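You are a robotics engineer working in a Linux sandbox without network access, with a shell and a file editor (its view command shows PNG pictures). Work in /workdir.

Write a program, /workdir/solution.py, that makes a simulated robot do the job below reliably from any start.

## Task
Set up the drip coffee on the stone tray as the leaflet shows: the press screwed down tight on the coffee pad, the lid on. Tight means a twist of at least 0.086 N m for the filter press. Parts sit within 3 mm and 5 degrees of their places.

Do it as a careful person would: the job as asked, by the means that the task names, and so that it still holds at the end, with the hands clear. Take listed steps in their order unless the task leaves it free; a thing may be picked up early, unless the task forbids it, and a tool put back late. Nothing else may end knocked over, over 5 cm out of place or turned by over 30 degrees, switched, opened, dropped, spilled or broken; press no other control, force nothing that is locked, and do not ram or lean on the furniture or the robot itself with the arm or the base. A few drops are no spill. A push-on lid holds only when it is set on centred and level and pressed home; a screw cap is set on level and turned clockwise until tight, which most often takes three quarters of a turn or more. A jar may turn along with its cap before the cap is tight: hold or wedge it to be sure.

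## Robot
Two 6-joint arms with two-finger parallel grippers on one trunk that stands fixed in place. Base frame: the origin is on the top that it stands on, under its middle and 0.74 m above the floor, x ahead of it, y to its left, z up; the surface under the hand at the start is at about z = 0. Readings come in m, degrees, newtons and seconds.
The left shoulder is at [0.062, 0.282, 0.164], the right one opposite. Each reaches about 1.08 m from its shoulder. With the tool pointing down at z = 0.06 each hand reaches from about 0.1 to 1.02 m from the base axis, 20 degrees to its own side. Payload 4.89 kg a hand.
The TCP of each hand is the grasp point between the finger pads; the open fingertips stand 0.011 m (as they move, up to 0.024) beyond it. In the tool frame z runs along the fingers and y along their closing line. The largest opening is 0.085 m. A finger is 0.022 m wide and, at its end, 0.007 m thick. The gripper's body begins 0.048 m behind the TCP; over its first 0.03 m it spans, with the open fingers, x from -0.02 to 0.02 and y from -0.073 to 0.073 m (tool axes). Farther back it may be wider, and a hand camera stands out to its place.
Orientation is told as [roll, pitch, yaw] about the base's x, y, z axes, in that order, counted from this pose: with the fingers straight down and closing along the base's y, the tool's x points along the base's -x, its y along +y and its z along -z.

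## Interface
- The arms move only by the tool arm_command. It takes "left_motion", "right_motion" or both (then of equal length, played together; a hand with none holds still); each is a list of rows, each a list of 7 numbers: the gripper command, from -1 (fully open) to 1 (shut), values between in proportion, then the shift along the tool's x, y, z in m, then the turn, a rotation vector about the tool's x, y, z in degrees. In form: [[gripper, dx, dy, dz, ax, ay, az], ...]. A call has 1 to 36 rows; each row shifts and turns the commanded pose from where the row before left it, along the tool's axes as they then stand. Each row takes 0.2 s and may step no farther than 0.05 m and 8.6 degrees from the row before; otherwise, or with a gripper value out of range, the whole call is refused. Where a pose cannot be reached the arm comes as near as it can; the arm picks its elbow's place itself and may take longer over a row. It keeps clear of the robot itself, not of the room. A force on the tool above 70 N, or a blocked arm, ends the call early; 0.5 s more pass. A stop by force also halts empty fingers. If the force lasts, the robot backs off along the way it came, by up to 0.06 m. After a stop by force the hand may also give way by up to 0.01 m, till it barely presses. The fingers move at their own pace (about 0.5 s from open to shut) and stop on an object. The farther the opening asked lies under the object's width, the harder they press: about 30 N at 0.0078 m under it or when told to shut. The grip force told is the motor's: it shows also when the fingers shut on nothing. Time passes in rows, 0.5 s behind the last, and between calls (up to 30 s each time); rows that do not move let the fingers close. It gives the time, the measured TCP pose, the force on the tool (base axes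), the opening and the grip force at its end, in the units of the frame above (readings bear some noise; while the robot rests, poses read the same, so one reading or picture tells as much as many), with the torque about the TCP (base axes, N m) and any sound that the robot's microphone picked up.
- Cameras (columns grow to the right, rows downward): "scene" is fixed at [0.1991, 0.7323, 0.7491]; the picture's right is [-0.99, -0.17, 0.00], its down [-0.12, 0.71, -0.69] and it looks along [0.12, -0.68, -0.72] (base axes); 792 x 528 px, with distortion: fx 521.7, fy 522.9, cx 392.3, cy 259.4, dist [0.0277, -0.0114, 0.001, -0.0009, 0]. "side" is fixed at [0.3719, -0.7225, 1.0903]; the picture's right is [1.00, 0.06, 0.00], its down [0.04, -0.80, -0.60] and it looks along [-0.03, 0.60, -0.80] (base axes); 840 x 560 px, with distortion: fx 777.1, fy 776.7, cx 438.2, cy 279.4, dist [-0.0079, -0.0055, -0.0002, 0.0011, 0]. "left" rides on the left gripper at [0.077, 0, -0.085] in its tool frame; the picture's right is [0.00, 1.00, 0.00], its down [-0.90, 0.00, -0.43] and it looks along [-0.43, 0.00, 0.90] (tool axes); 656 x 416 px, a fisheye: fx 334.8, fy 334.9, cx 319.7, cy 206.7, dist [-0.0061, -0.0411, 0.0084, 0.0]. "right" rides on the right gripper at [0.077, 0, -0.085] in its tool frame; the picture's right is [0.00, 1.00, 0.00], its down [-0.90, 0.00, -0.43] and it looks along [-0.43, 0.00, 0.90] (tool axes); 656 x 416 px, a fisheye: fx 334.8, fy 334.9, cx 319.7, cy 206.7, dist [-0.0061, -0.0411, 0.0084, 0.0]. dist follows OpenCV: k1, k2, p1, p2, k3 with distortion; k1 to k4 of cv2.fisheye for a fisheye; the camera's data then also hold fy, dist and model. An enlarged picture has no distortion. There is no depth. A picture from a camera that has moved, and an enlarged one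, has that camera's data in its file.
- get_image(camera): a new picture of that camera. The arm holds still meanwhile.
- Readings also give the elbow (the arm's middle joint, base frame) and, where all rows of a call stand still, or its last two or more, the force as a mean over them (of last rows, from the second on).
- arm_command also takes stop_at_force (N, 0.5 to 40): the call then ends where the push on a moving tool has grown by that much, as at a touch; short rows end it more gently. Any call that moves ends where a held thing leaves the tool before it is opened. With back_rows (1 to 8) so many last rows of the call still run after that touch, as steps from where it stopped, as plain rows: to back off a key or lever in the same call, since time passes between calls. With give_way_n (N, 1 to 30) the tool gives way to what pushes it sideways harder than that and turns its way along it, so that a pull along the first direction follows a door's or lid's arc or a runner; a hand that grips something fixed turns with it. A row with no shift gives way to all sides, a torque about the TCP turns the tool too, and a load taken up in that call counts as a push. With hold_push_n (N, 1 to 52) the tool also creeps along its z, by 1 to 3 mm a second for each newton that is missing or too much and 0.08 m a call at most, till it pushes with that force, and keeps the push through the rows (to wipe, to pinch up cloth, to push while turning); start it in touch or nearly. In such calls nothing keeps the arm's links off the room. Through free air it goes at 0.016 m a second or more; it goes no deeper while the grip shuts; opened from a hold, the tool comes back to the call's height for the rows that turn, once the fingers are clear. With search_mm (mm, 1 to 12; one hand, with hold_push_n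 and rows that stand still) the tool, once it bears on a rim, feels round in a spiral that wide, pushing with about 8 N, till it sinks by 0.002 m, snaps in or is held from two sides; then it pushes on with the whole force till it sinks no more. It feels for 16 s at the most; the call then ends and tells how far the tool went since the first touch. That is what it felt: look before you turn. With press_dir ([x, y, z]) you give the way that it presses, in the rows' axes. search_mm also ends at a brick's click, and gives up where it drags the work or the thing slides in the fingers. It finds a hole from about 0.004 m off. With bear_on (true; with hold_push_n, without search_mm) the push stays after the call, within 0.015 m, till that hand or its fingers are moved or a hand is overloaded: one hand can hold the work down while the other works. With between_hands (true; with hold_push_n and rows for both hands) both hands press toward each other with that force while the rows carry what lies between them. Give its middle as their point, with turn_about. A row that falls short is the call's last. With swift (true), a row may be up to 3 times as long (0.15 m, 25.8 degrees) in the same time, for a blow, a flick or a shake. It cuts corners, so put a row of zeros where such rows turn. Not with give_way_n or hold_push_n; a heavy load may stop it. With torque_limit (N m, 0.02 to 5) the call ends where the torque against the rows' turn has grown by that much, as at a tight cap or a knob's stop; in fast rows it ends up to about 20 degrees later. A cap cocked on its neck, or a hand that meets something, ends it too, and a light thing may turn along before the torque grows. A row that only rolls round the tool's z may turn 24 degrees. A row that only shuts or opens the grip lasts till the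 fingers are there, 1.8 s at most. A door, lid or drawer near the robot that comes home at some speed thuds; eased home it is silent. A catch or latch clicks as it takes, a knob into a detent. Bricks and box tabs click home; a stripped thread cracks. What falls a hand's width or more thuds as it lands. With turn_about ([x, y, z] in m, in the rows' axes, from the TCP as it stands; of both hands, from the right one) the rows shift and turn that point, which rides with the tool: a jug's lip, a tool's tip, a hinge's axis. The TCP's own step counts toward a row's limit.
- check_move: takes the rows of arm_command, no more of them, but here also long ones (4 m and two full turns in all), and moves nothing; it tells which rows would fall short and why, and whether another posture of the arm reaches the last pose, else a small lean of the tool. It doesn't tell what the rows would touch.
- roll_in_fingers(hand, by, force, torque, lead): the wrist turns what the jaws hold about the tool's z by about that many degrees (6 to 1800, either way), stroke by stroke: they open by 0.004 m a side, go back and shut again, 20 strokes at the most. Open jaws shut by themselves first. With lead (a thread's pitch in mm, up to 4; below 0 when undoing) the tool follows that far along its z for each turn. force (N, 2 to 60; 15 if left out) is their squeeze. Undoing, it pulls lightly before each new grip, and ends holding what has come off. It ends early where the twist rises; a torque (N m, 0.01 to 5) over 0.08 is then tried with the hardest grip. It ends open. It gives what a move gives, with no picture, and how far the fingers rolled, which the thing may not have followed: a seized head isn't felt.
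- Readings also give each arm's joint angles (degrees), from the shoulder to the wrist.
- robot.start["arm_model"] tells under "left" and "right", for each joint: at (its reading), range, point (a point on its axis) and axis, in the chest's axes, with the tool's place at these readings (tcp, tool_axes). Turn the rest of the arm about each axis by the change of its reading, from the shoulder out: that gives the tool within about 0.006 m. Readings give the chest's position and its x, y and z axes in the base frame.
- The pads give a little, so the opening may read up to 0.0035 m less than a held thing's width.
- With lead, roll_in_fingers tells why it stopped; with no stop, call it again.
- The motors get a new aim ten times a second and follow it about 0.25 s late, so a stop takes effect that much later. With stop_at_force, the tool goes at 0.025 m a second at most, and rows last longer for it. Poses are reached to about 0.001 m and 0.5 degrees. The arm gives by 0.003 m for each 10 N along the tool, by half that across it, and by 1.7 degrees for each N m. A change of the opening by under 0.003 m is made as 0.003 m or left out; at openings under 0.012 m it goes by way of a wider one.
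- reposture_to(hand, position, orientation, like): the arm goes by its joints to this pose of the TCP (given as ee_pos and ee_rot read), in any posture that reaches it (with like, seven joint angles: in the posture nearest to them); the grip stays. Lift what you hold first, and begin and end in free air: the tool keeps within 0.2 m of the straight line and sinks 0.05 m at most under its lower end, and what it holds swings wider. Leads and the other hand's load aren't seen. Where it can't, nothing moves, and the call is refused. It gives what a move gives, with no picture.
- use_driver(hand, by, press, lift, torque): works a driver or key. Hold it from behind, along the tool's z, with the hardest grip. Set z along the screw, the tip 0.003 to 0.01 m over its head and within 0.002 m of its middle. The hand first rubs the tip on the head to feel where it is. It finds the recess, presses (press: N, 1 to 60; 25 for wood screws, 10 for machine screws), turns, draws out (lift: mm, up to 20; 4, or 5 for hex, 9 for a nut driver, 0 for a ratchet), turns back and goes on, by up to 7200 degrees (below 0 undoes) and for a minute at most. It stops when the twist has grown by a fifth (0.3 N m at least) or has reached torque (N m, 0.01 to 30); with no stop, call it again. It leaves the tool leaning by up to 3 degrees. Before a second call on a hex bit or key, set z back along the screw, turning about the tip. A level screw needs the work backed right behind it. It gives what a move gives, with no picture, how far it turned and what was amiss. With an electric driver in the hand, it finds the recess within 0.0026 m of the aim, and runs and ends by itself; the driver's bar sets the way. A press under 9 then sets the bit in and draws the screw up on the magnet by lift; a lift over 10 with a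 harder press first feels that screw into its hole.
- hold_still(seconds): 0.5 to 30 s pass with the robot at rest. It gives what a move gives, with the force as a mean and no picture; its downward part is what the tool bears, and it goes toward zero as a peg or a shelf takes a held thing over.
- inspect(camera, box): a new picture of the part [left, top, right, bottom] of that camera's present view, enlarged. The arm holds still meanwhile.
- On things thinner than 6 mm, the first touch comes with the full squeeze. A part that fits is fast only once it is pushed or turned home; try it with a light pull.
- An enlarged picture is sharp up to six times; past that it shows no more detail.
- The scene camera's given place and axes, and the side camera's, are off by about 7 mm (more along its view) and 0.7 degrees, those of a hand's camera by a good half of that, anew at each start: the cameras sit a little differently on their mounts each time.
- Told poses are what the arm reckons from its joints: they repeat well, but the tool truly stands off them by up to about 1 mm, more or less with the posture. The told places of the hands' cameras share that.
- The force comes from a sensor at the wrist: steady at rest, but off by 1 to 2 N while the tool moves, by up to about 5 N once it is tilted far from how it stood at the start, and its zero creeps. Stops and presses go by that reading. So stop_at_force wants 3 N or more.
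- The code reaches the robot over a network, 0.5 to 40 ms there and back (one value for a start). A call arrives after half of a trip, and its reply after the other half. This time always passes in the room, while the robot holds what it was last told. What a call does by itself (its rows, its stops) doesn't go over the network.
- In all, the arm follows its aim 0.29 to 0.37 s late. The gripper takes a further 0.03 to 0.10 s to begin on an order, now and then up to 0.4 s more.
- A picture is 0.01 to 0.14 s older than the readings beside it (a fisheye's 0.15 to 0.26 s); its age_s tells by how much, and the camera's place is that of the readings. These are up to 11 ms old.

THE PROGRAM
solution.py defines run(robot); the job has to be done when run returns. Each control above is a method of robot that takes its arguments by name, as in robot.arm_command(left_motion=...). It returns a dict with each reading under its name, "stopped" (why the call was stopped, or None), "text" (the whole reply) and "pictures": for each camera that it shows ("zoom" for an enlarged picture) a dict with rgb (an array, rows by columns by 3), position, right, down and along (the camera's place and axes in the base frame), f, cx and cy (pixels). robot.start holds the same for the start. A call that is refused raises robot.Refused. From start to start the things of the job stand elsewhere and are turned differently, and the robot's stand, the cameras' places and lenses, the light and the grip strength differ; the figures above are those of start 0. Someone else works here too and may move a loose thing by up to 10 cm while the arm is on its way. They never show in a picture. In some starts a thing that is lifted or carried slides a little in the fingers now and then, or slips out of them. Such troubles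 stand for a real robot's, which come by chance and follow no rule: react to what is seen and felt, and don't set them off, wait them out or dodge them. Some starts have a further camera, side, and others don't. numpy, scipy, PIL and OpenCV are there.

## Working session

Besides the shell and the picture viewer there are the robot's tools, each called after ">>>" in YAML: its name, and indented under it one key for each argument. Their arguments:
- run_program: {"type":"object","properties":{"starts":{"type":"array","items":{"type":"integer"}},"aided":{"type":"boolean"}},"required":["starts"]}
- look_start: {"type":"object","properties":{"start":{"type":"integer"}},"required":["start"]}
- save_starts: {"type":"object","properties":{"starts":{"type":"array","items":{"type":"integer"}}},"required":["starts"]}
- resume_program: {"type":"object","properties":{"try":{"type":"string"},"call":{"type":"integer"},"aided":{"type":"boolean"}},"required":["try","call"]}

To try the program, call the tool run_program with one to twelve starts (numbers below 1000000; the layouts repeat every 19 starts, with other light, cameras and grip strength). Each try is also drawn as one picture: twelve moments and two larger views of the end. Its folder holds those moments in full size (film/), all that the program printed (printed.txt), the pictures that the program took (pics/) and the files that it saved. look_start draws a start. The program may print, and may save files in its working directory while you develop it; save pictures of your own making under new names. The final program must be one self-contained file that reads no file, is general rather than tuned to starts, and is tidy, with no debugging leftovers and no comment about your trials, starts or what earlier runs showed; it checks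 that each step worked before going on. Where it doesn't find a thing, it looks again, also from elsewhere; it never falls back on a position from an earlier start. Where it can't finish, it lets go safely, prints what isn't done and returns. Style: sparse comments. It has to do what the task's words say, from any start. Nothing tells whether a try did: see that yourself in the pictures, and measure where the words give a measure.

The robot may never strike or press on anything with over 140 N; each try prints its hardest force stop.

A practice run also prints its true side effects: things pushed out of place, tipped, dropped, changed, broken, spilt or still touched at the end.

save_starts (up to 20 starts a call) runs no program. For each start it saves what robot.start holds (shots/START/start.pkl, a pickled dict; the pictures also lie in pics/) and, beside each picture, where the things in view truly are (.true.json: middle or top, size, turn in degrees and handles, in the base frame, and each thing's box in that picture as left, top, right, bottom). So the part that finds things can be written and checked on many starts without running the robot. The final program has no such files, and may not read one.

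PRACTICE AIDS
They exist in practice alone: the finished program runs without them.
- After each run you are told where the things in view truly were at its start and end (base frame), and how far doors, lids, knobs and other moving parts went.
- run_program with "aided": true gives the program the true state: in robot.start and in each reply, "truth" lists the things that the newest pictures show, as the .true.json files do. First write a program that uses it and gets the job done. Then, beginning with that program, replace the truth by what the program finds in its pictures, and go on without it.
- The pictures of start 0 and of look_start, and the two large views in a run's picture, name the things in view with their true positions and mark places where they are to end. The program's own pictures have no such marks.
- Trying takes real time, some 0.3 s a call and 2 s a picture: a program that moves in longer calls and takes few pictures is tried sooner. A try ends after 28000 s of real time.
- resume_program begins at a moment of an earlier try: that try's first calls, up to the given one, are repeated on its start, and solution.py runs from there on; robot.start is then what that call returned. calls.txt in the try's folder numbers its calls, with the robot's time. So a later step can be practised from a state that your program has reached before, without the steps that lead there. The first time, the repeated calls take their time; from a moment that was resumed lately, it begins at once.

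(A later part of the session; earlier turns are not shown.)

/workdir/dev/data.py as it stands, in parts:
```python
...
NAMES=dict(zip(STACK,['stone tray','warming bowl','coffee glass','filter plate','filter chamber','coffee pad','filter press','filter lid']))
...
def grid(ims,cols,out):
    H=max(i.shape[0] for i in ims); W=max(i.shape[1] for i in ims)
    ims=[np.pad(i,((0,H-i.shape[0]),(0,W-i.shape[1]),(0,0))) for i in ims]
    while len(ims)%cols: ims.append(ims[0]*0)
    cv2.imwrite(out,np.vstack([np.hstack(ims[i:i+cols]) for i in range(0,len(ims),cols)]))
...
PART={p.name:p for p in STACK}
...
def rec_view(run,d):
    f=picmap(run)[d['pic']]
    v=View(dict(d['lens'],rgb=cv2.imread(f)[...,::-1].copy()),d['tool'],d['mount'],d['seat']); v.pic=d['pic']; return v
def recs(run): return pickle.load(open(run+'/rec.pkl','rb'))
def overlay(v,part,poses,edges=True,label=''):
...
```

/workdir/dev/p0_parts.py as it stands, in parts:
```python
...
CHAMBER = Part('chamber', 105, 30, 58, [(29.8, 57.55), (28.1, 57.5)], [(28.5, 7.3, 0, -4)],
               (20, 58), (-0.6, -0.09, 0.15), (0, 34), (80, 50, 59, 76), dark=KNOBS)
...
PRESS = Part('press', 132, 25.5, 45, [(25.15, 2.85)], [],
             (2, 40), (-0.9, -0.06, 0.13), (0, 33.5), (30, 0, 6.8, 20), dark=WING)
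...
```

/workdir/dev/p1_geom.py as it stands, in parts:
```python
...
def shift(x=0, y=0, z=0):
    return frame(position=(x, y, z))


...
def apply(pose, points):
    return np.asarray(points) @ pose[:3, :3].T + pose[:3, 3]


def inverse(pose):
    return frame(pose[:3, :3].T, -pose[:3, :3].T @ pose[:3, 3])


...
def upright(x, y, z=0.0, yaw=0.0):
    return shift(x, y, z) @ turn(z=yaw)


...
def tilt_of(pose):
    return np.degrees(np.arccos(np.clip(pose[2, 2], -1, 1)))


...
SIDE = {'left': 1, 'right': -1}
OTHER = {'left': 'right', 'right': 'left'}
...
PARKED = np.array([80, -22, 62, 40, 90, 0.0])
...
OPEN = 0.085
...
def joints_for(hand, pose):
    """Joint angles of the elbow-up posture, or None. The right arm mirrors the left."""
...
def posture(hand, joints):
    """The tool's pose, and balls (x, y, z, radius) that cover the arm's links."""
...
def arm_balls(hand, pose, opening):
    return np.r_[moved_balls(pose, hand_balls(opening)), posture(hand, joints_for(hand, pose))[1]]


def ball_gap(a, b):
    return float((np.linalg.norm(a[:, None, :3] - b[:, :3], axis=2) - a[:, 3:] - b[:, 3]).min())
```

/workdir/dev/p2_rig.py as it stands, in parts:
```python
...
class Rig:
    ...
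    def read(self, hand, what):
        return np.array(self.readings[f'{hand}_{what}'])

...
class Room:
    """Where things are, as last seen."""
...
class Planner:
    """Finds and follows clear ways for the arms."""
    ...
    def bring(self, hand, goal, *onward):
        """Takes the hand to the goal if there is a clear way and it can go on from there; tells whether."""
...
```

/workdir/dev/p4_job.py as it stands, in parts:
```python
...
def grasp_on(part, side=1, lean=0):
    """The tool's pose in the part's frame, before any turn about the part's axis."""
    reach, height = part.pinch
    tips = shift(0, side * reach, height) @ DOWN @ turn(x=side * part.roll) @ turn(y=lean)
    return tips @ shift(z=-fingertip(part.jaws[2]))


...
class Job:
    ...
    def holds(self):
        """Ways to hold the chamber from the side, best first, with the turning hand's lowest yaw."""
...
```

```bash
cd /workdir && for s in 29 30 34; do echo "# $s"; sed -n '/==== screw_press/,$p' runs/017_start$s/log.txt | grep -vE "look_inside|grip . 0.0000|rest" | cut -c1-170 | head -24; done
```

```text
# 29
[286  360.3] ==== screw_press 
[289  361.6] look look_down r chamber (254.2 188.9 104.4 y14.4 t0.7) [0.56] true(254 189 105 y15 t0)
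[289  361.6] holds 11 left z=[-0.7502 -0.6612 -0.    ] x=[-0. -0.  1.] low 0 
[297  379.9] grip l 0.0500 -> 0.0592 F29.2 f[ 1.3 -2.9  1.8] 
[297  379.9] bring no way right (284.3 242.8 261.4 y60.3 t0.0) 
[297  379.9] bring no way right (237.1 248.7 261.4 y105.3 t0.0) 
[302  390.1] look look_down r chamber (253.4 188.9 104.2 y14.6 t0.9) [0.57] true(253 189 105 y15 t0)
[303  390.1]    check: right hand would fall short: row 1, 2 (row 1: the arm would meet the other arm; short by 0.067 m and 2.0 degrees; another posture of the arm reache
[304  390.1]    check: right hand would fall short: row 2, 3, 4 (row 2: the arm would meet the other arm; short by 0.067 m and 2.0 degrees; another posture of the arm rea
[305  390.1]    check: right hand would fall short: row 2, 3, 4 (row 2: the arm would meet the other arm; short by 0.067 m and 2.0 degrees; another posture of the arm rea
[305  390.1] bring no way right (252.9 188.3 234.3 y13.9 t0.0) 
[305  390.1] turn_press TROUBLE no hand can get at the press
[307  393.1] screw_press TROUBLE the left arm stopped: it fell short
[308  397.6]    STOP row 20 (left hand): touch (hand on the other arm) [(22, 0.2262, [1.3, -3.0, -0.4])]
[310  399.4] recover  
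[310  399.4] ==== screw_press 
[310  399.4] bring no way right (312.9 204.4 261.4 y15.1 t0.0) 
[310  399.4] bring no way right (283.9 242.2 261.4 y60.1 t0.0) 
[310  399.4] bring no way right (306.8 157.2 261.4 y-29.9 t0.0) 
[310  399.4] bring no way right (236.7 248.3 261.4 y105.1 t0.0) 
[310  399.4] bring no way right (269.1 128.2 261.4 y-74.9 t0.0) 
[310  399.4] bring no way right (199.0 219.2 261.4 y150.1 t0.0) 
[310  399.4] bring no way right (221.9 134.3 261.4 y-119.9 t0.0) 
[310  399.4] holds 11 left z=[-0.7479 -0.6638 -0.    ] x=[-0. -0.  1.] low 0 
# 30
[358  470.1] ==== screw_press 
[362  472.2] look look_down l chamber (353.7 161.6 104.8 y-91.4 t0.6) [0.52] true(354 162 105 y-91 t0)
[362  472.2] holds 28 left z=[-0.0245 -0.99   -0.1392] x=[ 0.0034  0.1391 -0.9903] low -105 
[369  488.1] grip l 0.0500 -> 0.0592 F28.8 f[ 1.5 -3.3  0.1] 
[373  494.0] look look_down r chamber (352.5 160.8 104.8 y-90.7 t0.2) [0.62] true(353 161 105 y-91 t0)
[378  497.8] look look_down r chamber (352.1 161.9 104.7 y-90.5 t0.5) [0.6] true(353 162 105 y-91 t0)
[423  568.1]    STOP row 9 (right hand): the torque grew by the amount asked [(15, 0.1896, [0.9, 0.0, 0.9])]
[429  575.5] turn_press  
[433  577.9] look look_down r chamber (351.6 161.1 104.7 y-91.1 t0.9) [0.63] true(353 162 105 y-91 t0)
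[438  583.6] look look_down r chamber (352.2 161.2 104.8 y-91.1 t0.4) [0.56] true(353 162 105 y-91 t0)
[438  583.6] fault chamber 0.22 target (351.7 162.0 105.0 y-91.0 t0.0) 
[438  583.6] screw_press  cpu5.6
[438  583.6] ==== add lid
[438  583.6] grasps lid 45 right (164.0 -154.0 50.3 y-15.0 t0.0) 
[438  583.6] bring no way left (-38.0 207.0 616.3 y-80.0 t0.0) 
[440  589.8] bring no way left (-38.0 207.0 616.3 y-80.0 t0.0) 
[440  589.8] pick_up TROUBLE the left arm has no clear way back
[443  596.0] recover  
[443  596.0] ==== add lid
[443  596.0] grasps lid 45 right (164.0 -154.0 50.3 y45.0 t0.0) 
[443  596.0] bring no way left (-38.0 207.0 616.3 y-80.0 t0.0) 
[443  596.0] bring no way left (-38.0 207.0 616.3 y-80.0 t0.0) 
[443  596.0] pick_up TROUBLE the left arm has no clear way back
[446  598.8] recover  
# 34
[316  424.6] ==== screw_press 
[319  425.9] look look_down r chamber (364.6 6.1 118.3 y7.9 t1.9) [0.46] true(365 7 105 y-172 t0)
[319  425.9] holds 14 right z=[ 0.9475  0.2879 -0.1392] x=[-0.1332 -0.0405 -0.9903] low -180 
[325  439.8] grip r 0.0500 -> 0.0589 F33.1 f[-0.5  0.2  0.6] 
[330  447.4] look look_down l chamber (366.8 8.1 105.0 y-3.7 t0.4) [0.62] true(366 8 105 y-172 t0)
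[331  451.6]    MOVED arm_command filter chamber [366, 8, 134] -> [365, 5, 134] t 0 y -161.0
[331  451.6]    MOVED arm_command coffee pad [366, 8, 122] -> [365, 5, 122] t 0 y -9.0
[331  451.6]    MOVED arm_command filter press [366, 8, 155] -> [365, 5, 155] t 0 y 159.0
[335  453.5] look look_down l chamber (365.9 5.2 104.6 y-90.1 t0.3) [0.6] true(365 5 105 y-161 t0)
[336  462.5]    MOVED arm_command coffee glass [365, 6, 68] -> [367, 6, 68] t 0 y 45.0
[336  462.5]    MOVED arm_command filter plate [365, 6, 112] -> [367, 6, 112] t 0 y -52.0
[336  462.5]    MOVED arm_command filter chamber [365, 5, 134] -> [368, 6, 134] t 0 y 172.0
[336  462.5]    MOVED arm_command coffee pad [365, 5, 122] -> [367, 5, 122] t 0 y -36.0
[336  462.5]    MOVED arm_command filter press [365, 5, 155] -> [368, 6, 155] t 0 y 131.0
[342  475.2] look look_down l chamber (368.9 6.5 104.8 y-175.5 t0.6) [0.61] true(368 6 105 y172 t0)
[343  477.4]    MOVED arm_command filter chamber [368, 6, 134] -> [365, 6, 134] t 0 y 175.0
[343  477.4]    MOVED arm_command coffee pad [367, 5, 122] -> [365, 6, 122] t 0 y -33.0
[343  477.4]    MOVED arm_command filter press [368, 6, 155] -> [365, 6, 155] t 0 y 135.0
[347  479.4] look look_down l chamber (365.9 6.2 104.8 y175.5 t0.3) [0.61] true(365 6 105 y175 t0)
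[390  550.7]    STOP row 6 (left hand): the torque grew by the amount asked [(15, 0.1895, [0.2, -0.4, 1.4])]
[396  558.5] turn_press  
[400  561.0] look look_down l chamber (365.5 5.9 104.9 y130.2 t0.6) [0.6] true(365 6 105 y174 t0)
[401  569.8]    MOVED arm_command coffee pad [364, 6, 122] -> [366, 5, 122] t 0 y 2.0
[402  574.9]    MOVED arm_command coffee pad [366, 5, 122] -> [366, 3, 122] t 0 y 23.0
```

```bash
cd /workdir && for s in 22 25 33; do echo "# $s"; grep -B3 -A7 "left the tool" runs/017_start$s/log.txt | grep -vE "recover|grasps|no way" | cut -c1-170; done; grep -A12 "not between" runs/017_start33/log.txt | grep look | tail -4 | cut -c1-150
```

```text
# 22
[131  175.2] grip l 0.0530 -> 0.0623 F27.0 f[-0.2 -0.3  0. ] 
[135  180.7] look check_load l glass (143.7 -64.1 103.3 y0.0 t0.4) [0.62] true(144 -64 104 y-176 t0)
[137  183.4]    MOVED arm_command filter chamber [268, -229, 29] -> [270, -232, 29] t 0 y -113.0
[137  183.4]    STOP row 8 (left hand): the held thing left the tool [(13, 0.1813, [0.2, 0.4, -0.2])]
[137  183.4] bring TROUBLE the part slipped out of the left hand
[137  183.4] set_down TROUBLE the part slipped out of the left hand
[138  184.5]    MOVED arm_command coffee glass [230, -168, 29] -> [122, -199, 29] t 86 y -172.0
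[139  188.0]    MOVED arm_command coffee glass [122, -199, 29] -> [31, -202, 29] t 86 y -4.0
[140  188.9] ==== add glass
# 25
[163  213.7] look pick_up l plate (425.3 486.0 -0.3 y-0.0 t0.2) [0.65] true(425 487 0 y-61 t0)
[165  216.0]    MOVED arm_command filter plate [425, 487, 9] -> [424, 485, 9] t 0 y -61.0
[165  216.0] grip l 0.0000 -> 0.0035 F34.4 f[0.2 0.1 0.9] 
[167  219.0]    STOP row 5 (left hand): the held thing left the tool [(10, 0.091, [0.4, -0.1, 0.2])]
[167  219.0] pick_up TROUBLE the part slipped out of the left hand
[170  228.0] ==== add plate
[175  232.3] look approach l plate (424.1 484.1 -0.3 y-0.0 t0.2) [0.84] true(424 485 0 y-62 t0)
[180  239.8] look pick_up l plate (424.4 484.3 -0.2 y-0.0 t0.3) [0.65] true(424 485 0 y-62 t0)
--
[221  292.1] look pick_up l chamber (315.2 -239.3 -0.5 y85.1 t0.3) [0.76] true(315 -239 0 y-94 t0)
[222  293.5] grip l 0.0500 -> 0.0592 F32.1 f[0.4 0.7 1.2] 
[224  297.0]    STOP row 7 (left hand): the held thing left the tool [(10, 0.1286, [0.5, 0.0, -0.6])]
[224  297.0] pick_up TROUBLE the part slipped out of the left hand
[225  298.1]    MOVED arm_command filter chamber [267, -235, 37] -> [291, -237, 29] t 0 y -95.0
[227  304.6] ==== add chamber
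[231  310.6] check_tray (390.8 292.4 -0.5 y27.5 t0.0)true(391 293 0 y-152 t0) 
[236  317.9] look approach l chamber (298.4 -237.4 -6.1 y83.1 t3.9) [0.44] true(291 -237 0 y-95 t0)
--
[281  386.4] look pick_up r pad (221.5 387.7 0.1 y-0.0 t0.2) [0.77] true(221 389 0 y177 t0)
[283  388.6] grip r 0.0470 -> 0.0508 F18.5 f[-0.1 -0.1  0.4] 
[287  394.0] look check_load r pad (221.3 388.2 105.3 y0.0 t0.1) [0.74] true(221 389 105 y177 t0)
[289  395.7]    STOP row 4 (right hand): the held thing left the tool [(4, 0.1804, [-0.4, 0.0, 0.2])]
[289  395.7]    SOUND ['heard: thud']
[289  395.7] bring TROUBLE the part slipped out of the right hand
[289  395.7] set_down TROUBLE the part slipped out of the right hand
[293  401.9] ==== add pad
[298  406.1] look approach r pad (221.3 388.9 0.5 y0.0 t0.1) [0.76] true(221 390 0 y-158 t0)
# 33
[423  571.9] look pick_up r lid (57.4 -97.1 -0.2 y0.0 t0.2) [0.79] true(57 -97 0 y-163 t0)
[425  574.4] grip r 0.0000 -> 0.0176 F32.5 f[ 0.  -0.7  1.7] 
[429  579.7] look check_load r lid (57.6 -97.3 103.8 y-0.0 t0.4) [0.6] true(57 -97 104 y-163 t0)
[431  581.8]    STOP row 6 (right hand): the held thing left the tool [(23, 0.2017, [-0.4, -1.1, 1.7])]
[431  581.8]    SOUND ['heard: thud']
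[431  581.8] bring TROUBLE the part slipped out of the right hand
[431  581.8] set_down TROUBLE the part slipped out of the right hand
[432  582.9]    MOVED arm_command filter lid [130, -38, 18] -> [127, -33, 17] t 129 y -7.0
[435  587.5] ==== add lid
[490  668.4] look pick_up r lid None [0.14] true(126 -29 -24 y-7 t128)
[501  686.5] look approach r lid (124.5 -21.3 5.0 y-1.1 t17.2) [0.27] true(126 -29 -24 y-7 t128)
[506  693.0] look pick_up r lid None [0.16] true(126 -28 -24 y-8 t128)
[516  709.6] look approach r lid (125.8 -12.7 9.1 y-1.5 t17.3) [0.24] true(126 -28 -24 y-8 t128)
```

```bash
cd /workdir && sed -n '/==== add plate/,/==== add chamber/p' runs/017_start27/log.txt | grep -vE "grasps|approach" | cut -c1-150 | head -50; echo; sed -n '/==== screw_press/,$p' runs/017_start35/log.txt | grep -E "look_down|fault|TROUBLE" | cut -c1-130
```

```text
[157  197.7] ==== add plate
[167  214.8] look pick_up l plate (206.8 497.5 -0.2 y-0.0 t0.1) [0.71] true(207 497 0 y-95 t0)
[168  216.1]    MOVED arm_command filter plate [207, 497, 9] -> [209, 497, 9] t 1 y -99.0
[168  216.1] grip l 0.0000 -> 0.0037 F37.1 f[-0.9 -0.8  0.4] 
[172  221.4] look check_load l plate (208.5 497.7 104.7 y0.0 t0.7) [0.71] true(209 497 104 y-99 t1)
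[176  228.5] look set_down l glass (350.7 87.7 24.9 y8.5 t0.1) [0.74] true(351 87 25 y2 t0)
[176  228.5] fault glass 0.20 target (350.3 87.3 25.0 y88.5 t0.0) 
[179  232.2] look check_load l plate (349.2 88.3 121.1 y-131.5 t0.2) [0.71] true(349 88 121 y129 t0)
[181  236.8]    STOP row 13 (left hand): touch [(13, 0.138, [0.0, 0.2, 0.9])]
[182  237.8]    MOVED arm_command coffee glass [351, 87, 68] -> [354, 87, 68] t 0 y 2.0
[182  237.8]    MOVED arm_command filter plate [350, 87, 112] -> [355, 87, 112] t 0 y 130.0
[187  242.0] look look_down l plate (355.2 87.9 102.8 y-131.5 t0.1) [0.8] true(355 87 103 y130 t0)
[187  242.0] fault plate 1.60 target (350.4 87.4 102.9 y88.5 t0.0) 
[190  247.3] recover  
[190  247.3] ==== add plate
[200  256.6] look pick_up l plate (355.4 87.9 102.9 y-131.5 t0.1) [0.64] true(355 87 103 y130 t0)
[202  258.7]    MOVED arm_command filter plate [355, 87, 112] -> [357, 88, 112] t 1 y 129.0
[202  258.7] grip l 0.0000 -> 0.0037 F37.0 f[-0.4 -0.2  0.2] 
[206  262.9] look check_load l plate (356.8 88.0 158.2 y-131.5 t0.4) [0.7] true(357 88 158 y129 t0)
[210  266.1] look set_down l glass (354.2 87.9 24.9 y8.5 t0.0) [0.75] true(354 87 25 y2 t0)
[210  266.1] fault glass 1.34 target (350.3 87.3 25.0 y88.5 t0.0) 
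[210  266.1] set_down TROUBLE the glass has shifted
[217  278.8] look check_load l plate (369.7 -119.6 74.9 y-140.1 t0.5) [0.69] true(369 -120 74 y121 t1)
[219  285.5]    STOP row 25 (left hand): touch [(25, 0.0346, [0.3, -0.4, 0.4])]
[221  288.4] put_aside  
[222  289.2] recover  
[222  289.2] ==== add glass
[233  301.1] look pick_up l glass (354.2 87.7 25.0 y8.5 t0.0) [0.7] true(354 87 25 y2 t0)
[235  303.3] grip l 0.0530 -> 0.0621 F33.4 f[-0.1 -0.4  0.5] 
[239  308.0] look check_load l glass (354.1 87.7 104.5 y8.5 t0.1) [0.64] true(354 87 105 y2 t0)
[243  311.1] look set_down l bowl (350.5 87.5 13.9 y-31.5 t0.3) [0.44] true(351 87 14 y132 t0)
[243  311.1] fault bowl 0.17 target (350.1 87.3 13.6 y88.5 t0.0) 
[246  314.3] look check_load l glass (350.6 87.8 76.2 y8.5 t0.1) [0.53] true(350 87 76 y2 t0)
[247  319.3]    STOP row 20 (left hand): touch [(20, 0.1033, [-0.7, 0.1, 0.4])]
[253  324.6] look look_down l glass (350.8 87.7 25.2 y8.5 t0.0) [0.74] true(351 87 25 y2 t0)
[253  324.6] fault glass 0.19 target (350.3 87.3 24.9 y88.5 t0.0) 
[253  324.6] ==== add plate
[263  337.0] look pick_up l plate (369.7 -119.7 0.0 y-140.0 t0.1) [0.66] true(370 -120 0 y121 t0)
[264  338.6] grip l 0.0000 -> 0.0037 F37.5 f[-0.2  0.3 -0.1] 
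[268  343.9] look check_load l plate (369.5 -119.9 105.0 y-140.0 t0.4) [0.67] true(369 -120 105 y120 t0)
[272  348.8] look set_down l glass (351.0 87.7 25.0 y8.5 t0.1) [0.72] true(351 87 25 y2 t0)
[272  348.8] fault glass 0.26 target (350.3 87.3 24.9 y88.5 t0.0) 
[275  352.4] look check_load l plate (350.7 87.9 122.4 y-111.6 t0.1) [0.68] true(351 87 123 y148 t0)
[277  357.0]    STOP row 13 (left hand): touch [(13, 0.138, [0.1, -0.3, 0.5])]
[283  362.0] look look_down l plate (350.8 86.8 102.8 y-111.5 t0.1) [0.78] true(351 86 103 y148 t0)
[283  362.0] fault plate 0.24 target (350.5 87.4 103.0 y88.5 t0.0) 
[283  362.0] ==== add chamber

[296  386.3] look look_down l chamber (353.7 -122.2 105.1 y170.6 t0.6) [0.63] true(354 -122 105 y171 t0)
[312  416.3] look look_down r chamber (354.9 -122.8 104.8 y170.6 t1.0) [0.61] true(355 -122 105 y172 t0)
[365  502.2] look look_down r chamber (354.2 -121.2 104.8 y171.9 t0.9) [0.62] true(354 -122 105 y173 t0)
[371  509.1] look look_down r chamber (347.6 -114.5 111.4 y-163.6 t11.1) [0.48] true(354 -122 105 y173 t0)
[371  509.1] fault chamber 5.19 target (355.0 -122.8 105.4 y-9.5 t0.0) 
[371  509.1] screw_press TROUBLE the chamber has shifted
[378  518.7] look look_down r chamber (353.0 -121.1 105.2 y171.9 t2.5) [0.61] true(354 -122 105 y173 t0)
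[400  563.0] look look_down l chamber (355.9 -121.7 104.9 y151.7 t0.3) [0.67] true(355 -122 105 y172 t0)
[405  570.4] look look_down l chamber (355.3 -123.8 104.8 y75.6 t0.4) [0.66] true(355 -124 105 y-169 t0)
[412  592.9] look look_down l chamber (357.4 -123.7 104.8 y156.4 t0.4) [0.66] true(357 -124 105 y157 t0)
[417  599.8] look look_down l chamber (355.4 -126.7 104.7 y-124.0 t0.2) [0.67] true(355 -127 105 y171 t0)
[434  621.3] look look_down l chamber (355.8 -127.3 104.9 y-124.6 t0.4) [0.67] true(355 -127 105 y170 t0)
[440  638.9] look look_down l chamber (356.3 -126.2 104.8 y155.4 t0.2) [0.66] true(356 -126 105 y157 t0)
[445  646.0] look look_down l chamber (354.9 -122.6 105.0 y170.9 t0.4) [0.67] true(355 -123 105 y172 t0)
[451  652.9] look look_down l chamber (354.8 -122.6 105.0 y171.0 t0.4) [0.62] true(355 -123 105 y172 t0)
[451  652.9] fault chamber 0.23 target (355.3 -123.3 105.1 y-9.5 t0.0) 
[488  709.0] look look_down r lid (355.2 -122.1 156.9 y50.5 t0.3) [0.98] true(355 -122 157 y-140 t0)
[488  709.0] fault lid 0.02 target (355.1 -122.1 156.8 y-9.5 t0.0) 
```

```bash
cd /workdir && python3 dev/refit.py 017 2>&1 | tail -40; cat dev/refit.py | head -30; cat dev/data.py | head -60
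```

```text
bowl     approach   n14 mean [ 0.  -0.1  0.   0.3] sd [0.7 0.3 0.2 0.1] share 0.47..0.56
bowl     check_load n26 mean [0.5 0.3 0.7 0.2] sd [0.6 1.5 2.5 1.9] share 0.23..0.50
bowl     look_down  n12 mean [ 0.1 -0.2  0.   0.2] sd [0.7 0.5 0.2 0.1] share 0.32..0.49
bowl     pick_up    n12 mean [ 0.3 -0.1 -0.1  0.2] sd [0.8 0.3 0.2 0.1] share 0.40..0.56
bowl     set_down   n12 mean [-0.   0.1  0.   0.3] sd [0.5 0.6 0.1 0.1] share 0.36..0.45
chamber  approach   n23 mean [ 0.5  0.  -0.3  0.4] sd [1.2 0.6 1.3 0.8] share 0.44..0.78
chamber  check_load n24 mean [ 0.1 -0.1 -0.   0.2] sd [0.8 0.7 0.4 0.1] share 0.70..0.75
chamber  look_down  n101 mean [ 0.1  0.  -0.1  0.7] sd [0.7 0.5 1.5 1.1] share 0.46..0.76
chamber  pick_up    n12 mean [ 0.   0.  -0.1  0.2] sd [0.6 0.6 0.2 0.1] share 0.74..0.78
chamber  set_down   n28 mean [ 0.2  0.1 -0.2  0.3] sd [0.8 0.6 0.2 0.1] share 0.54..0.66
glass    approach   n13 mean [ 0.3 -0.1 -0.6  0.2] sd [0.6 0.5 0.1 0.1] share 0.60..0.74
glass    check_load n26 mean [ 0.2 -0.  -0.2  0.2] sd [0.6 0.4 0.3 0.1] share 0.48..0.72
glass    look_down  n12 mean [ 0.   0.  -0.4  0.2] sd [0.5 0.5 0.1 0.1] share 0.71..0.78
glass    pick_up    n13 mean [ 0.3 -0.1 -0.5  0.2] sd [0.7 0.5 0.2 0.1] share 0.57..0.71
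glass    set_down   n13 mean [ 0.1  0.2 -0.5  0.2] sd [0.6 0.5 0.1 0.1] share 0.70..0.75
lid      approach   n13 mean [ -1.4   1.7   3.3 -53.3] sd [ 1.8  2.7  4.2 57.9] share 0.24..1.00
lid      check_load n13 mean [ 0.1 -0.3 -0.6  0.3] sd [0.6 0.6 0.4 0.3] share 0.53..0.64
lid      look_down  n 6 mean [ 0.1 -0.   0.3  0.2] sd [0.7 0.7 0.1 0.1] share 0.95..0.98
lid      pick_up    n 8 mean [ -0.3   1.3   0.9 -14.8] sd [ 1.3  3.1  4.8 40. ] share 0.27..0.83
pad      approach   n12 mean [ 0.2 -0.3  0.4  0.2] sd [0.7 0.6 0.3 0.1] share 0.71..0.83
pad      check_load n23 mean [-0.  -0.1 -0.2  0.2] sd [0.7 0.4 0.4 0.3] share 0.67..0.82
pad      look_down  n11 mean [ 0.   0.  -0.9  1.4] sd [0.6 0.7 0.9 1.2] share 0.58..0.68
pad      pick_up    n12 mean [ 0.2 -0.2 -0.1  0.2] sd [0.7 0.6 0.2 0.1] share 0.73..0.82
plate    approach   n16 mean [ 0.   0.1 -0.   0.1] sd [0.7 0.7 0.2 0.1] share 0.77..0.86
plate    check_load n28 mean [ 0.1 -0.  -0.4  0.1] sd [0.7 0.4 0.4 0.3] share 0.59..0.76
plate    look_down  n12 mean [ 0.2  0.2 -0.1  0.2] sd [0.7 0.5 0.1 0.1] share 0.75..0.80
plate    look_inside n69 mean [0.3 0.1 0.4 3. ] sd [0.7 0.6 2.9 2. ] share 0.29..0.47
plate    pick_up    n14 mean [ 0.2  0.  -0.2  0.2] sd [0.9 0.7 0.1 0.1] share 0.60..0.71
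plate    set_down   n11 mean [ 0.2  0.1 -0.2  0.4] sd [0.7 0.5 0.2 0.2] share 0.73..0.76
press    approach   n21 mean [ 0.2 -0.  -0.5  0.2] sd [0.5 0.5 0.2 0.1] share 0.49..0.90
press    check_load n23 mean [ 0.2 -0.3 -0.1  0.2] sd [0.6 0.4 0.3 0.4] share 0.50..0.79
press    look_down  n11 mean [-0.1 -0.1 -0.2  0.7] sd [0.9 0.5 0.3 0.2] share 0.93..0.96
press    look_inside n69 mean [ 0.2 -0.  -0.4  0.6] sd [0.7 0.5 0.2 0.4] share 0.88..0.98
press    pick_up    n11 mean [ 0.2 -0.1 -0.6  0.2] sd [0.7 0.5 0.2 0.1] share 0.74..0.87
tray     set_down   n12 mean [ 0.  -0.1 -0.3  0.5] sd [0.6 0.4 0.2 0.2] share 0.70..0.99
exec(open('/workdir/dev/data.py').read())
# refit.py runs... : refit all recorded looks, compare with truth
import collections
PRI=dict(approach=(.016,.002,2),pick_up=(.006,.002,2),set_down=(.012,.002,2),check_load=(.012,.006,6),look_down=(.012,.004,4))
res=collections.defaultdict(list)
for run in [g for a in sys.argv[1:] for g in sorted(glob.glob(f'/workdir/runs/{a}*'))]:
    for r in recs(run):
        if 'view' not in r or r['pose'] is None: continue
        part=PART[r['part']]; t=r['truth'].get(NAMES[part])
        if not t: continue
        v=rec_view(run,r['view']); p,m=locate(v,part,r['guess'],*PRI.get(r['kind'],(.012,.004,4)))
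        e=(apply(p,[0,0,t['size'][2]/2])-t['centre'])*1000
        res[part.name,r['kind']].append([*e,tilt_of(p)-t['tilt'],m])
for k in sorted(res):
    a=np.array(res[k]); print('%-8s %-10s n%2d'%(*k,len(a)),'mean',a[:,:4].mean(0).round(1),'sd',a[:,:4].std(0).round(1),'share %.2f..%.2f'%(a[:,4].min(),a[:,4].max()))
# offline helpers
import json,glob,os,sys
exec(open('/workdir/dev/p1_geom.py').read()); exec(open('/workdir/dev/p0_parts.py').read()); exec(open('/workdir/dev/p3_vision.py').read())
NAMES=dict(zip(STACK,['stone tray','warming bowl','coffee glass','filter plate','filter chamber','coffee pad','filter press','filter lid']))
np.set_printoptions(precision=4,suppress=True,linewidth=160)
def load_shot(png):
    j=json.load(open(png[:-4]+'.json')); j['rgb']=cv2.imread(png)[...,::-1].copy(); return j
def load_run(d):
    log=[json.loads(l) for l in open(d+'/log.jsonl')]
    pics=[p for p in sorted(glob.glob(d+'/pics/*.png')) if not os.path.basename(p).startswith('000_')]
    mount={h:np.eye(4) for h in SIDE}; out=[]
    for l,p in zip(log,pics):
        v=View(load_shot(p),np.array(l['tool']),mount[l['hand']]); v.tag,v.hand,v.truth,v.file=l['tag'],l['hand'],l['truth'],p; out.append(v)
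    return out,mount
def edge_img(v,s=1):
    im=cv2.resize(v.lens['rgb'][...,::-1],None,fx=s,fy=s,interpolation=cv2.INTER_CUBIC).copy()
    p=np.round((to_pixels(v.lens,v.rays)+0.5)*s-0.5).astype(int); p=np.clip(p,0,np.array(im.shape[1::-1])-1)
    im[p[:,1],p[:,0]]=(0,0,255); return im
def grid(ims,cols,out):
    H=max(i.shape[0] for i in ims); W=max(i.shape[1] for i in ims)
    ims=[np.pad(i,((0,H-i.shape[0]),(0,W-i.shape[1]),(0,0))) for i in ims]
    while len(ims)%cols: ims.append(ims[0]*0)
    cv2.imwrite(out,np.vstack([np.hstack(ims[i:i+cols]) for i in range(0,len(ims),cols)]))
import pickle
PART={p.name:p for p in STACK}
import functools
@functools.cache
def picmap(run):
    calls=[int(l.split()[0]) for l in open(run+'/calls.txt') if l.split()[-1] in('get_image','inspect')]
    files=sorted([p for p in glob.glob(run+'/pics/*.png') if int(os.path.basename(p).split('_')[0])>0],key=lambda p:int(os.path.basename(p).split('_')[0]))
    assert len(calls)==len(files),(len(calls),len(files))
    return dict(zip(calls,files))
def rec_view(run,d):
    f=picmap(run)[d['pic']]
    v=View(dict(d['lens'],rgb=cv2.imread(f)[...,::-1].copy()),d['tool'],d['mount'],d['seat']); v.pic=d['pic']; return v
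def recs(run): return pickle.load(open(run+'/rec.pkl','rb'))
def overlay(v,part,poses,edges=True,label=''):
    im=edge_img(v) if edges else v.lens['rgb'][...,::-1].copy()
    for pose,col in zip(poses,[(0,255,0),(255,0,0),(0,255,255)]):
        if pose is None: continue
        for c in part.circles:
            for q in v.pixels(apply(pose,ring(c.radius,c.height,72))): cv2.circle(im,tuple(int(x) for x in np.round(q*8)),9,col,-1,cv2.LINE_AA,3)
        if len(part.dark):
            for pc in part.dark: cv2.polylines(im,[np.round(cv2.convexHull(v.pixels(apply(pose,pc)).astype(np.float32))*8).astype(int)],True,col,1,cv2.LINE_AA,3)
    cv2.putText(im,label,(5,18),0,0.6,(255,0,255),2); return im
def dual(v,pose,part):
    cam=inverse(pose)@v.camera; C=cam[:3,3]; n=v.across@cam[:3,:3].T; ray=v.rays@cam[:3,:3].T
    t=np.c_[-n[:,1],n[:,0],0*n[:,0]]; t/=np.linalg.norm(t,axis=1,keepdims=True)+1e-12
    # point on the ray at mid height decides outward sign
    P=C+ray*((part.circles[0].height-C[2])/ray[:,2])[:,None]
    sg=np.sign((P[:,:2]*n[:,:2]).sum(1)); n=n*sg[:,None]
    d=n@C; th=np.arcsin(np.clip(n[:,2],-1,1))
    # distance of the ray from the axial plane of n, minimised over the part's height
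    off=[((C+ray*((z-C[2])/ray[:,2])[:,None])*t).sum(1) for z in(0,part.height)]
    ok=(np.minimum(*off)<0.002)&(np.maximum(*off)>-0.002)
    return np.degrees(th[ok]),d[ok],sg[ok]
def dual_plot(items,part,ref,lo=-12,hi=6,W=900,H=700,span=55,circles=None):
    im=np.full((H,W,3),255,np.uint8)
    X=lambda th:(th+span)/(2*span)*W; Y=lambda y:(hi-y)/(hi-lo)*H
    for y in range(int(lo),int(hi)+1,1 if hi-lo<25 else 5): cv2.line(im,(0,int(Y(y))),(W,int(Y(y))),(225,)*3); cv2.putText(im,str(y),(2,int(Y(y))),0,0.4,(0,0,0))
```

```bash
cd /workdir && python3 - <<'P'
exec(open('/workdir/dev/data.py').read())
for run in sorted(glob.glob('runs/01[5-7]*')):
    R=recs(run); last=None
    for r in R:
        if r.get('part')=='plate' and r['pose'] is not None:
            if r['kind']=='check_load': last=r
            if r['kind']=='look_down' and last is not None:
                T=last['view']['tool']; held=inverse(T)@last['pose']
                rad=(T[:2,3]-last['pose'][:2,3]); rad/=np.linalg.norm(rad)
                g=[q for q in R if q.get('part')=='glass' and q['kind']=='set_down' and q['view']['pic']<r['view']['pic']][-1]
                d=(r['pose']-g['pose'])[:2,3]*1000
                tip=apply(inverse(held),[0,0,0.0241])*1000
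                print(run[5:],'tip in plate',np.hypot(*tip[:2]).round(1),tip[2].round(1),'tilt',round(tilt_of(last['pose']),1),'off: outward %.1f along %.1f'%(d@rad,d@[-rad[1],rad[0]]),'open %.1f'%(last['opening']*1000), 'side',np.sign(held[1,3]))
P
```

```text
015_start18 tip in plate 40.5 10.1 tilt 0.1 off: outward -0.6 along 0.6 open 4.0 side -1.0
015_start3 tip in plate 40.3 9.8 tilt 0.4 off: outward -3.6 along 1.0 open 4.1 side 1.0
015_start3 tip in plate 40.2 10.5 tilt 0.3 off: outward 0.5 along 0.9 open 4.1 side 1.0
016_start20 tip in plate 41.6 10.8 tilt 0.3 off: outward 0.2 along -0.1 open 3.2 side 1.0
016_start21 tip in plate 41.1 10.3 tilt 0.4 off: outward -0.4 along -0.7 open 3.6 side 1.0
016_start23 tip in plate 41.3 10.9 tilt 0.2 off: outward 0.4 along -0.4 open 3.6 side 1.0
016_start24 tip in plate 41.1 10.9 tilt 0.3 off: outward 1.0 along 0.6 open 4.0 side -1.0
016_start26 tip in plate 40.5 10.3 tilt 0.5 off: outward 1.2 along -0.9 open 4.0 side 1.0
016_start28 tip in plate 40.5 10.7 tilt 0.2 off: outward -0.4 along 0.4 open 3.2 side 1.0
017_start25 tip in plate 40.5 10.4 tilt 0.2 off: outward -0.2 along -0.7 open 3.5 side -1.0
017_start27 tip in plate 40.8 11.8 tilt 0.2 off: outward -4.4 along 0.5 open 3.7 side -1.0
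017_start27 tip in plate 41.1 11.0 tilt 0.1 off: outward 0.3 along 0.8 open 3.7 side -1.0
017_start29 tip in plate 41.8 10.1 tilt 0.1 off: outward 0.1 along 0.3 open 3.6 side -1.0
017_start30 tip in plate 40.3 15.3 tilt 0.2 off: outward 0.1 along -0.8 open 3.1 side 1.0
017_start31 tip in plate 40.9 10.7 tilt 0.2 off: outward 0.4 along -0.5 open 3.6 side -1.0
017_start32 tip in plate 40.7 16.3 tilt 0.1 off: outward -0.6 along -0.5 open 2.7 side 1.0
017_start33 tip in plate 40.7 11.3 tilt 0.8 off: outward 0.2 along -0.4 open 4.0 side 1.0
017_start34 tip in plate 40.7 11.1 tilt 0.1 off: outward 0.6 along 0.0 open 3.7 side -1.0
017_start35 tip in plate 39.9 11.0 tilt 0.1 off: outward 0.1 along 0.6 open 3.2 side 1.0
017_start36 tip in plate 40.7 11.1 tilt 0.2 off: outward -0.2 along 0.3 open 4.0 side 1.0
017_start37 tip in plate 40.9 11.3 tilt 0.5 off: outward -0.2 along 1.0 open 3.5 side -1.0
```

```bash
cd /workdir && python3 - <<'P'
exec(open('/workdir/dev/data.py').read())
ims=[]
for run in sorted(glob.glob('runs/01[67]*')):
    for r in recs(run):
        if 'view' not in r or r['pose'] is None or r['part']=='plate' and r['kind']=='look_inside': continue
        part=PART[r['part']]; t=r['truth'].get(NAMES[part])
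        if not t or t['tilt']>30: continue
        e=(apply(r['pose'],[0,0,t['size'][2]/2])-t['centre'])*1000
        if np.linalg.norm(e)>2.8 or abs(tilt_of(r['pose'])-t['tilt'])>3:
            print(run[5:],r['view']['pic'],r['kind'],r['part'],e.round(1),round(tilt_of(r['pose']),1),t['tilt'],'guess off',((apply(r['guess'],[0,0,t['size'][2]/2])-t['centre'])*1000).round(1))
            v=rec_view(run,r['view']); ims.append(cv2.resize(overlay(v,part,[r['pose']],False,f"{run[9:]} {r['view']['pic']}"),None,fx=.62,fy=.62,interpolation=cv2.INTER_AREA))
grid(ims[:9],3,'v/a.png')
P
```

```text
016_start21 258 look_down pad [-0.3 -0.4 -0.3] 3.6 0 guess off [-0.7 -0.5 -0.7]
017_start25 236 approach chamber [ 5.4 -0.6 -6.1] 3.9 0 guess off [24.2 -2.2  0. ]
017_start25 325 look_down pad [-0.3 -0.9 -1.4] 3.6 0 guess off [ 0.3 -1.5 -1.2]
017_start27 104 check_load bowl [-0.8  6.6 12.3] 13.2 5 guess off [-0.2 -1.  15.3]
017_start27 113 check_load bowl [0.2 3.6 4.8] 8.0 13 guess off [2.4 7.4 8.6]
017_start30 321 look_down pad [-0.7  0.3 -3.1] 1.3 0 guess off [-1.9  1.  -1.6]
017_start34 319 look_down chamber [-1.1 -0.3 13.3] 1.9 0 guess off [ 1.6 -1.   0.2]
017_start35 371 look_down chamber [-2.8  3.3  5.9] 11.1 0 guess off [ 0.6  0.  -0.2]
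```

View /workdir/v/a.png

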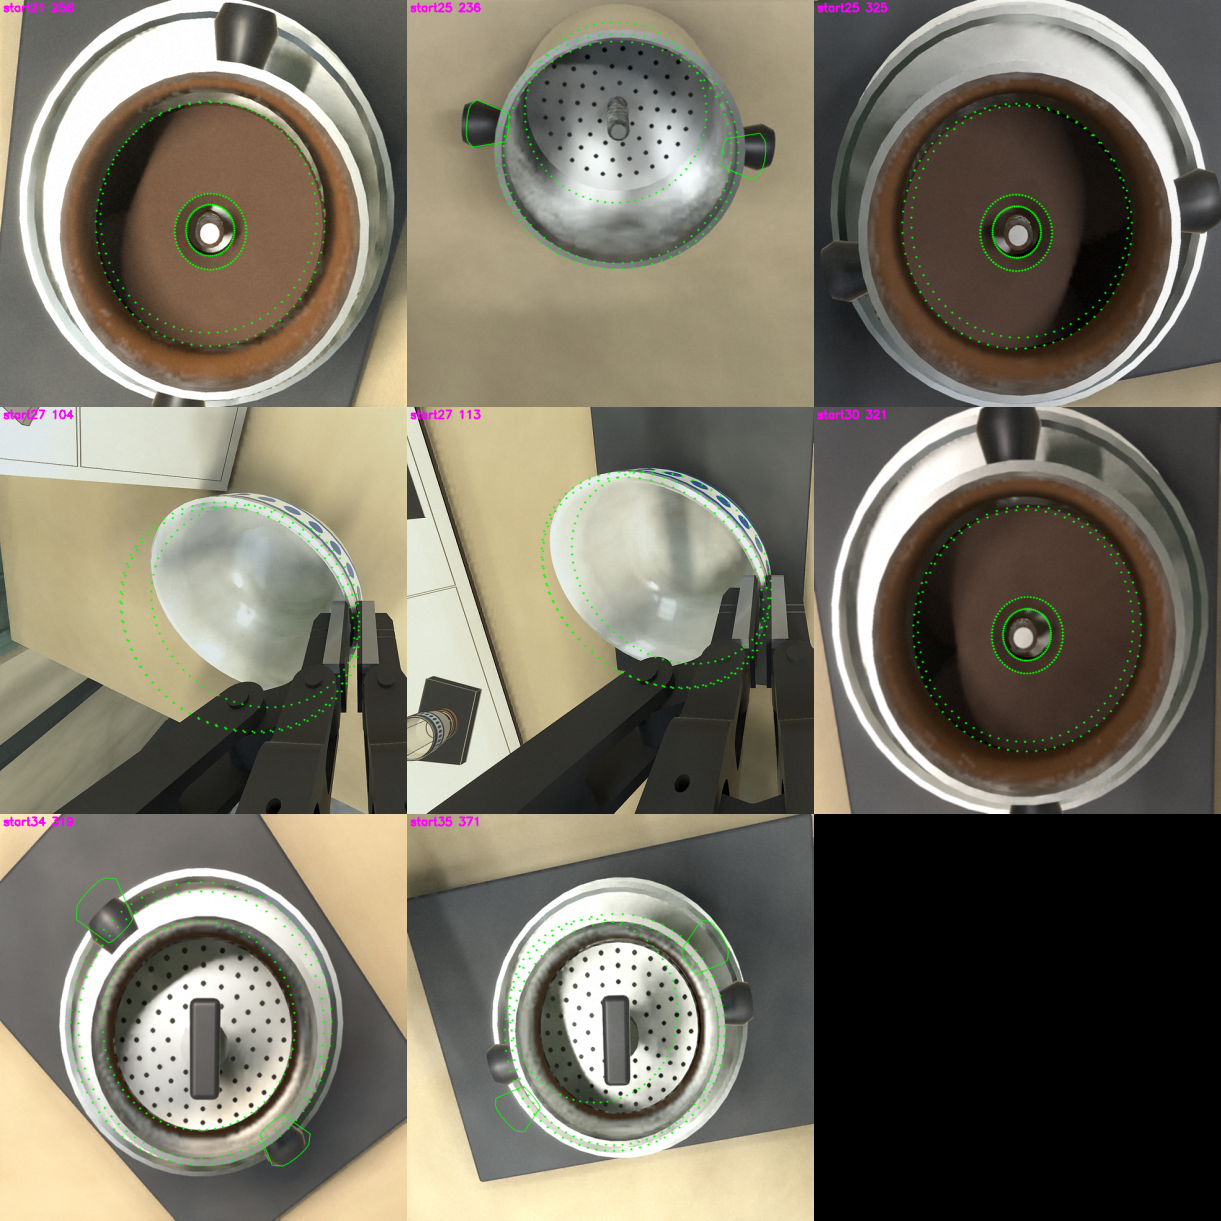

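```bash
cd /workdir && cat > dev/offline.py <<'P'
# offline Job without a robot
exec(open('/workdir/dev/data.py').read()); exec(open('/workdir/dev/p2_rig.py').read()); exec(open('/workdir/dev/p4_job.py').read())
class FakeRig:
    def __init__(s):
        s.aim={h:posture(h,PARKED)[0] for h in SIDE}; s.jaws={h:OPEN for h in SIDE}; s.legs=[]
    def opening(s,h): return s.jaws[h]
    def pose(s,h): return s.aim[h]
    def balls(s,h): return arm_balls(h,s.aim[h],s.jaws[h])
    def allows(s,h,legs): return True
    def travel(s,h,legs,pace=1): s.aim[h]=legs[-1](1); s.legs.append((h,legs))
def job_at(run,n=None,name=None):
    st=pickle.load(open(run+'/states.pkl','rb'))
    if n is None: n=[k for k,v in st.items() if v['stacked'][-1]==name][0]
    st=st[n]; j=Job.__new__(Job); j.rig=FakeRig(); j.room=Room(); j.planner=Planner(j.rig,j.room); j.places=j.room.places
    j.places.update({PART[k]:v for k,v in st['places'].items()}); j.stacked=[PART[k] for k in st['stacked']]; j.hand=st['hand']; j.room.leaflet=st['leaflet']; j.tight=False
    return j
P
python3 - <<'P'
exec(open('/workdir/dev/offline.py').read())
np.set_printoptions(precision=0)
j=job_at('runs/017_start32',name='press'); h,hold,low=j.holds()[0]; c=j.places[CHAMBER]
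for a in (0,-10,12,0,-20,-40,-53,-40,-27):
    P=upright(*c[:2,3],0,a)@shift(*-c[:2,3])@hold; print(a,joints_for(h,P),joints_for(h,P@shift(z=-.07)))
for run in sorted(glob.glob('runs/01[67]*')):
    try: j=job_at(run,name='press')
    except IndexError: continue
    o=j.holds(); h,hold,low=o[0]; back=hold@shift(z=-.07)
    t=OTHER[h]; g=min(ball_gap(arm_balls(h,hold,.06),arm_balls(t,upright(*j.places[PRESS][:3,3],y)@grasp_on(PRESS),.034)) for y in range(low,low+181,15))
    j.rig.aim[h]=back; ok=j.planner.bring(h,posture(h,PARKED)[0])
    print(run[5:],h,joints_for(h,hold),'cam up' if hold[2,0]>0 else 'cam dn','gap %.0f'%(g*1000),'back',ok,len(j.rig.legs[0][1]) if ok else '')
P
```

```text
0 [ 47.  35. 152. 254. 137.  18.] [ 61.  28. 156. 241. 149.  28.]
-10 [ 38.  39. 158. 268. 119.   9.] [ 52.  34. 162. 265. 132.  15.]
12 [ 53.  32. 147. 233. 152.  33.] [ 66.  20. 150. 202. 161.  56.]
0 [ 47.  35. 152. 254. 137.  18.] [ 61.  28. 156. 241. 149.  28.]
-20 [ 24.  46. 163. 284.  96.   2.] [ 30.  60. 172. 306. 101.   3.]
-40 [-16.  93. 174. 331.  38. -21.] None
-53 None None
-40 [-16.  93. 174. 331.  38. -21.] None
-27 [ 11.  56. 168. 297.  77.  -4.] None
016_start20 left [   3.    1.  151.  115.   10. -128.] cam dn gap 9 back True 3
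016_start21 right [ 41.  46. 118. 235.  27. -16.] cam dn gap 8 back True 3
016_start23 right [ 31.  43. 141. 255.  26. -17.] cam dn gap 8 back True 3
016_start24 right [  52.   36.   91.   52.   32. -167.] cam dn gap 8 back True 3
016_start26 right [  42.   47.   70.   47.   24. -162.] cam dn gap 8 back True 3
016_start28 right [  29.   27.  107.   69.   19. -157.] cam dn gap 9 back True 3
017_start25 right [  37.   47.   71.   84.   19. -126.] cam dn gap 7 back True 3
017_start27 left [  -9.    2.  145.   91.   14. -147.] cam dn gap 9 back True 3
017_start29 left [-10.  19. 126.  55.  59.   0.] cam up gap 9 back True 3
017_start30 left [ -24.    0.  143.   71.   27. -164.] cam dn gap 8 back True 3
017_start31 left [ -25.   -1.  144.   73.   24. -162.] cam dn gap 8 back True 3
017_start32 left [ 47.  35. 152. 254. 137.  18.] cam dn gap 7 back True 3
017_start33 right [ 43.  44. 126. 253.  76.  -2.] cam dn gap 8 back True 3
017_start34 right [ 57.  43. 133. 256. 130.   7.] cam dn gap 8 back True 3
017_start35 right [ 55.  43. 143. 262. 145.  12.] cam dn gap 8 back True 3
017_start36 left [ -18.   -4.  148.   77.   21. -158.] cam dn gap 9 back True 3
017_start37 left [-32.   7. 143.  60.  31.   0.] cam up gap 9 back True 3
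```

```bash
cd /workdir && grep "check:" runs/01[67]*/log.txt | cut -c1-260 | head; python3 - <<'P'
exec(open('/workdir/dev/offline.py').read())
np.set_printoptions(precision=0)
def worst(a,b):
    d=np.linalg.norm(a[:,None,:3]-b[:,:3],axis=2)-a[:,3:]-b[:,3]; d[:18,:18]=1; i,k=np.unravel_index(d.argmin(),d.shape); return round(d.min()*1000),int(i),int(k)
for run in sorted(glob.glob('runs/01[67]*')):
    try: j=job_at(run,name='press')
    except IndexError: continue
    o=j.holds(); h,hold,low=o[0]; t=OTHER[h]
    A=arm_balls(h,hold,.06)
    g=[worst(A,arm_balls(t,shift(z=dz)@upright(*j.places[PRESS][:3,3],y)@grasp_on(PRESS),.034)) for y in range(low,low+181,15) for dz in(0,.045)]
    hh=min(ball_gap(A[8:18],arm_balls(t,upright(*j.places[PRESS][:3,3],y)@grasp_on(PRESS),.034)[8:18]) for y in range(low,low+181,15))
    print(run[5:],h,'cam up' if hold[2,0]>0 else 'cam dn','links',min(g),'hands',round(hh*1000))
    if '29' in run: print([x[0] for x in g])
P
```

```text
runs/017_start25/log.txt:[268  365.2]    check: right hand would fall short: row 19 (row 19: the arm would meet the robot's body; short by 0.013 m and 0.0 degrees; no clear posture reaches the last pose from here; it does with the tool turned by [0
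runs/017_start25/log.txt:[269  365.2]    check: right hand would fall short: row 19 (row 19: the arm would meet the robot's body; short by 0.013 m and 0.0 degrees; no clear posture reaches the last pose from here; it does with the tool turned by [0
runs/017_start25/log.txt:[270  365.2]    check: right hand would fall short: row 19 (row 19: the arm would meet the robot's body; short by 0.013 m and 0.0 degrees; no clear posture reaches the last pose from here; it does with the tool turned by [0
runs/017_start29/log.txt:[303  390.1]    check: right hand would fall short: row 1, 2 (row 1: the arm would meet the other arm; short by 0.067 m and 2.0 degrees; another posture of the arm reaches the last pose)
runs/017_start29/log.txt:[304  390.1]    check: right hand would fall short: row 2, 3, 4 (row 2: the arm would meet the other arm; short by 0.067 m and 2.0 degrees; another posture of the arm reaches the last pose)
runs/017_start29/log.txt:[305  390.1]    check: right hand would fall short: row 2, 3, 4 (row 2: the arm would meet the other arm; short by 0.067 m and 2.0 degrees; another posture of the arm reaches the last pose)
runs/017_start29/log.txt:[323  422.1]    check: right hand would fall short: row 1, 2 (row 1: the arm would meet the other arm; short by 0.065 m and 1.0 degrees; another posture of the arm reaches the last pose)
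runs/017_start29/log.txt:[324  422.1]    check: right hand would fall short: row 2, 3, 4 (row 2: the arm would meet the other arm; short by 0.065 m and 1.0 degrees; another posture of the arm reaches the last pose)
runs/017_start29/log.txt:[325  422.1]    check: right hand would fall short: row 2, 3, 4 (row 2: the arm would meet the other arm; short by 0.065 m and 1.0 degrees; another posture of the arm reaches the last pose)
runs/017_start29/log.txt:[353  461.8]    check: right hand would fall short: row 1, 2 (row 1: the arm would meet the other arm; short by 0.067 m and 2.0 degrees; another posture of the arm reaches the last pose)
016_start20 left cam dn links (105, 34, 15) hands 24
016_start21 right cam dn links (133, 2, 18) hands 24
016_start23 right cam dn links (124, 24, 36) hands 24
016_start24 right cam dn links (83, 34, 15) hands 25
016_start26 right cam dn links (101, 34, 15) hands 24
016_start28 right cam dn links (112, 34, 9) hands 25
017_start25 right cam dn links (110, 35, 9) hands 11
017_start27 left cam dn links (89, 34, 15) hands 25
017_start29 left cam up links (21, 23, 37) hands 18
[29, 21, 29, 21, 29, 21, 29, 21, 29, 21, 29, 21, 29, 21, 29, 21, 29, 21, 29, 21, 29, 21, 29, 21, 29, 21]
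017_start30 left cam dn links (81, 34, 15) hands 24
017_start31 left cam dn links (81, 34, 15) hands 24
017_start32 left cam dn links (13, 27, 15) hands 11
017_start33 right cam dn links (137, 36, 11) hands 24
017_start34 right cam dn links (86, 28, 11) hands 25
017_start35 right cam dn links (20, 27, 11) hands 24
017_start36 left cam dn links (83, 34, 15) hands 24
017_start37 left cam up links (68, 20, 15) hands 17
```

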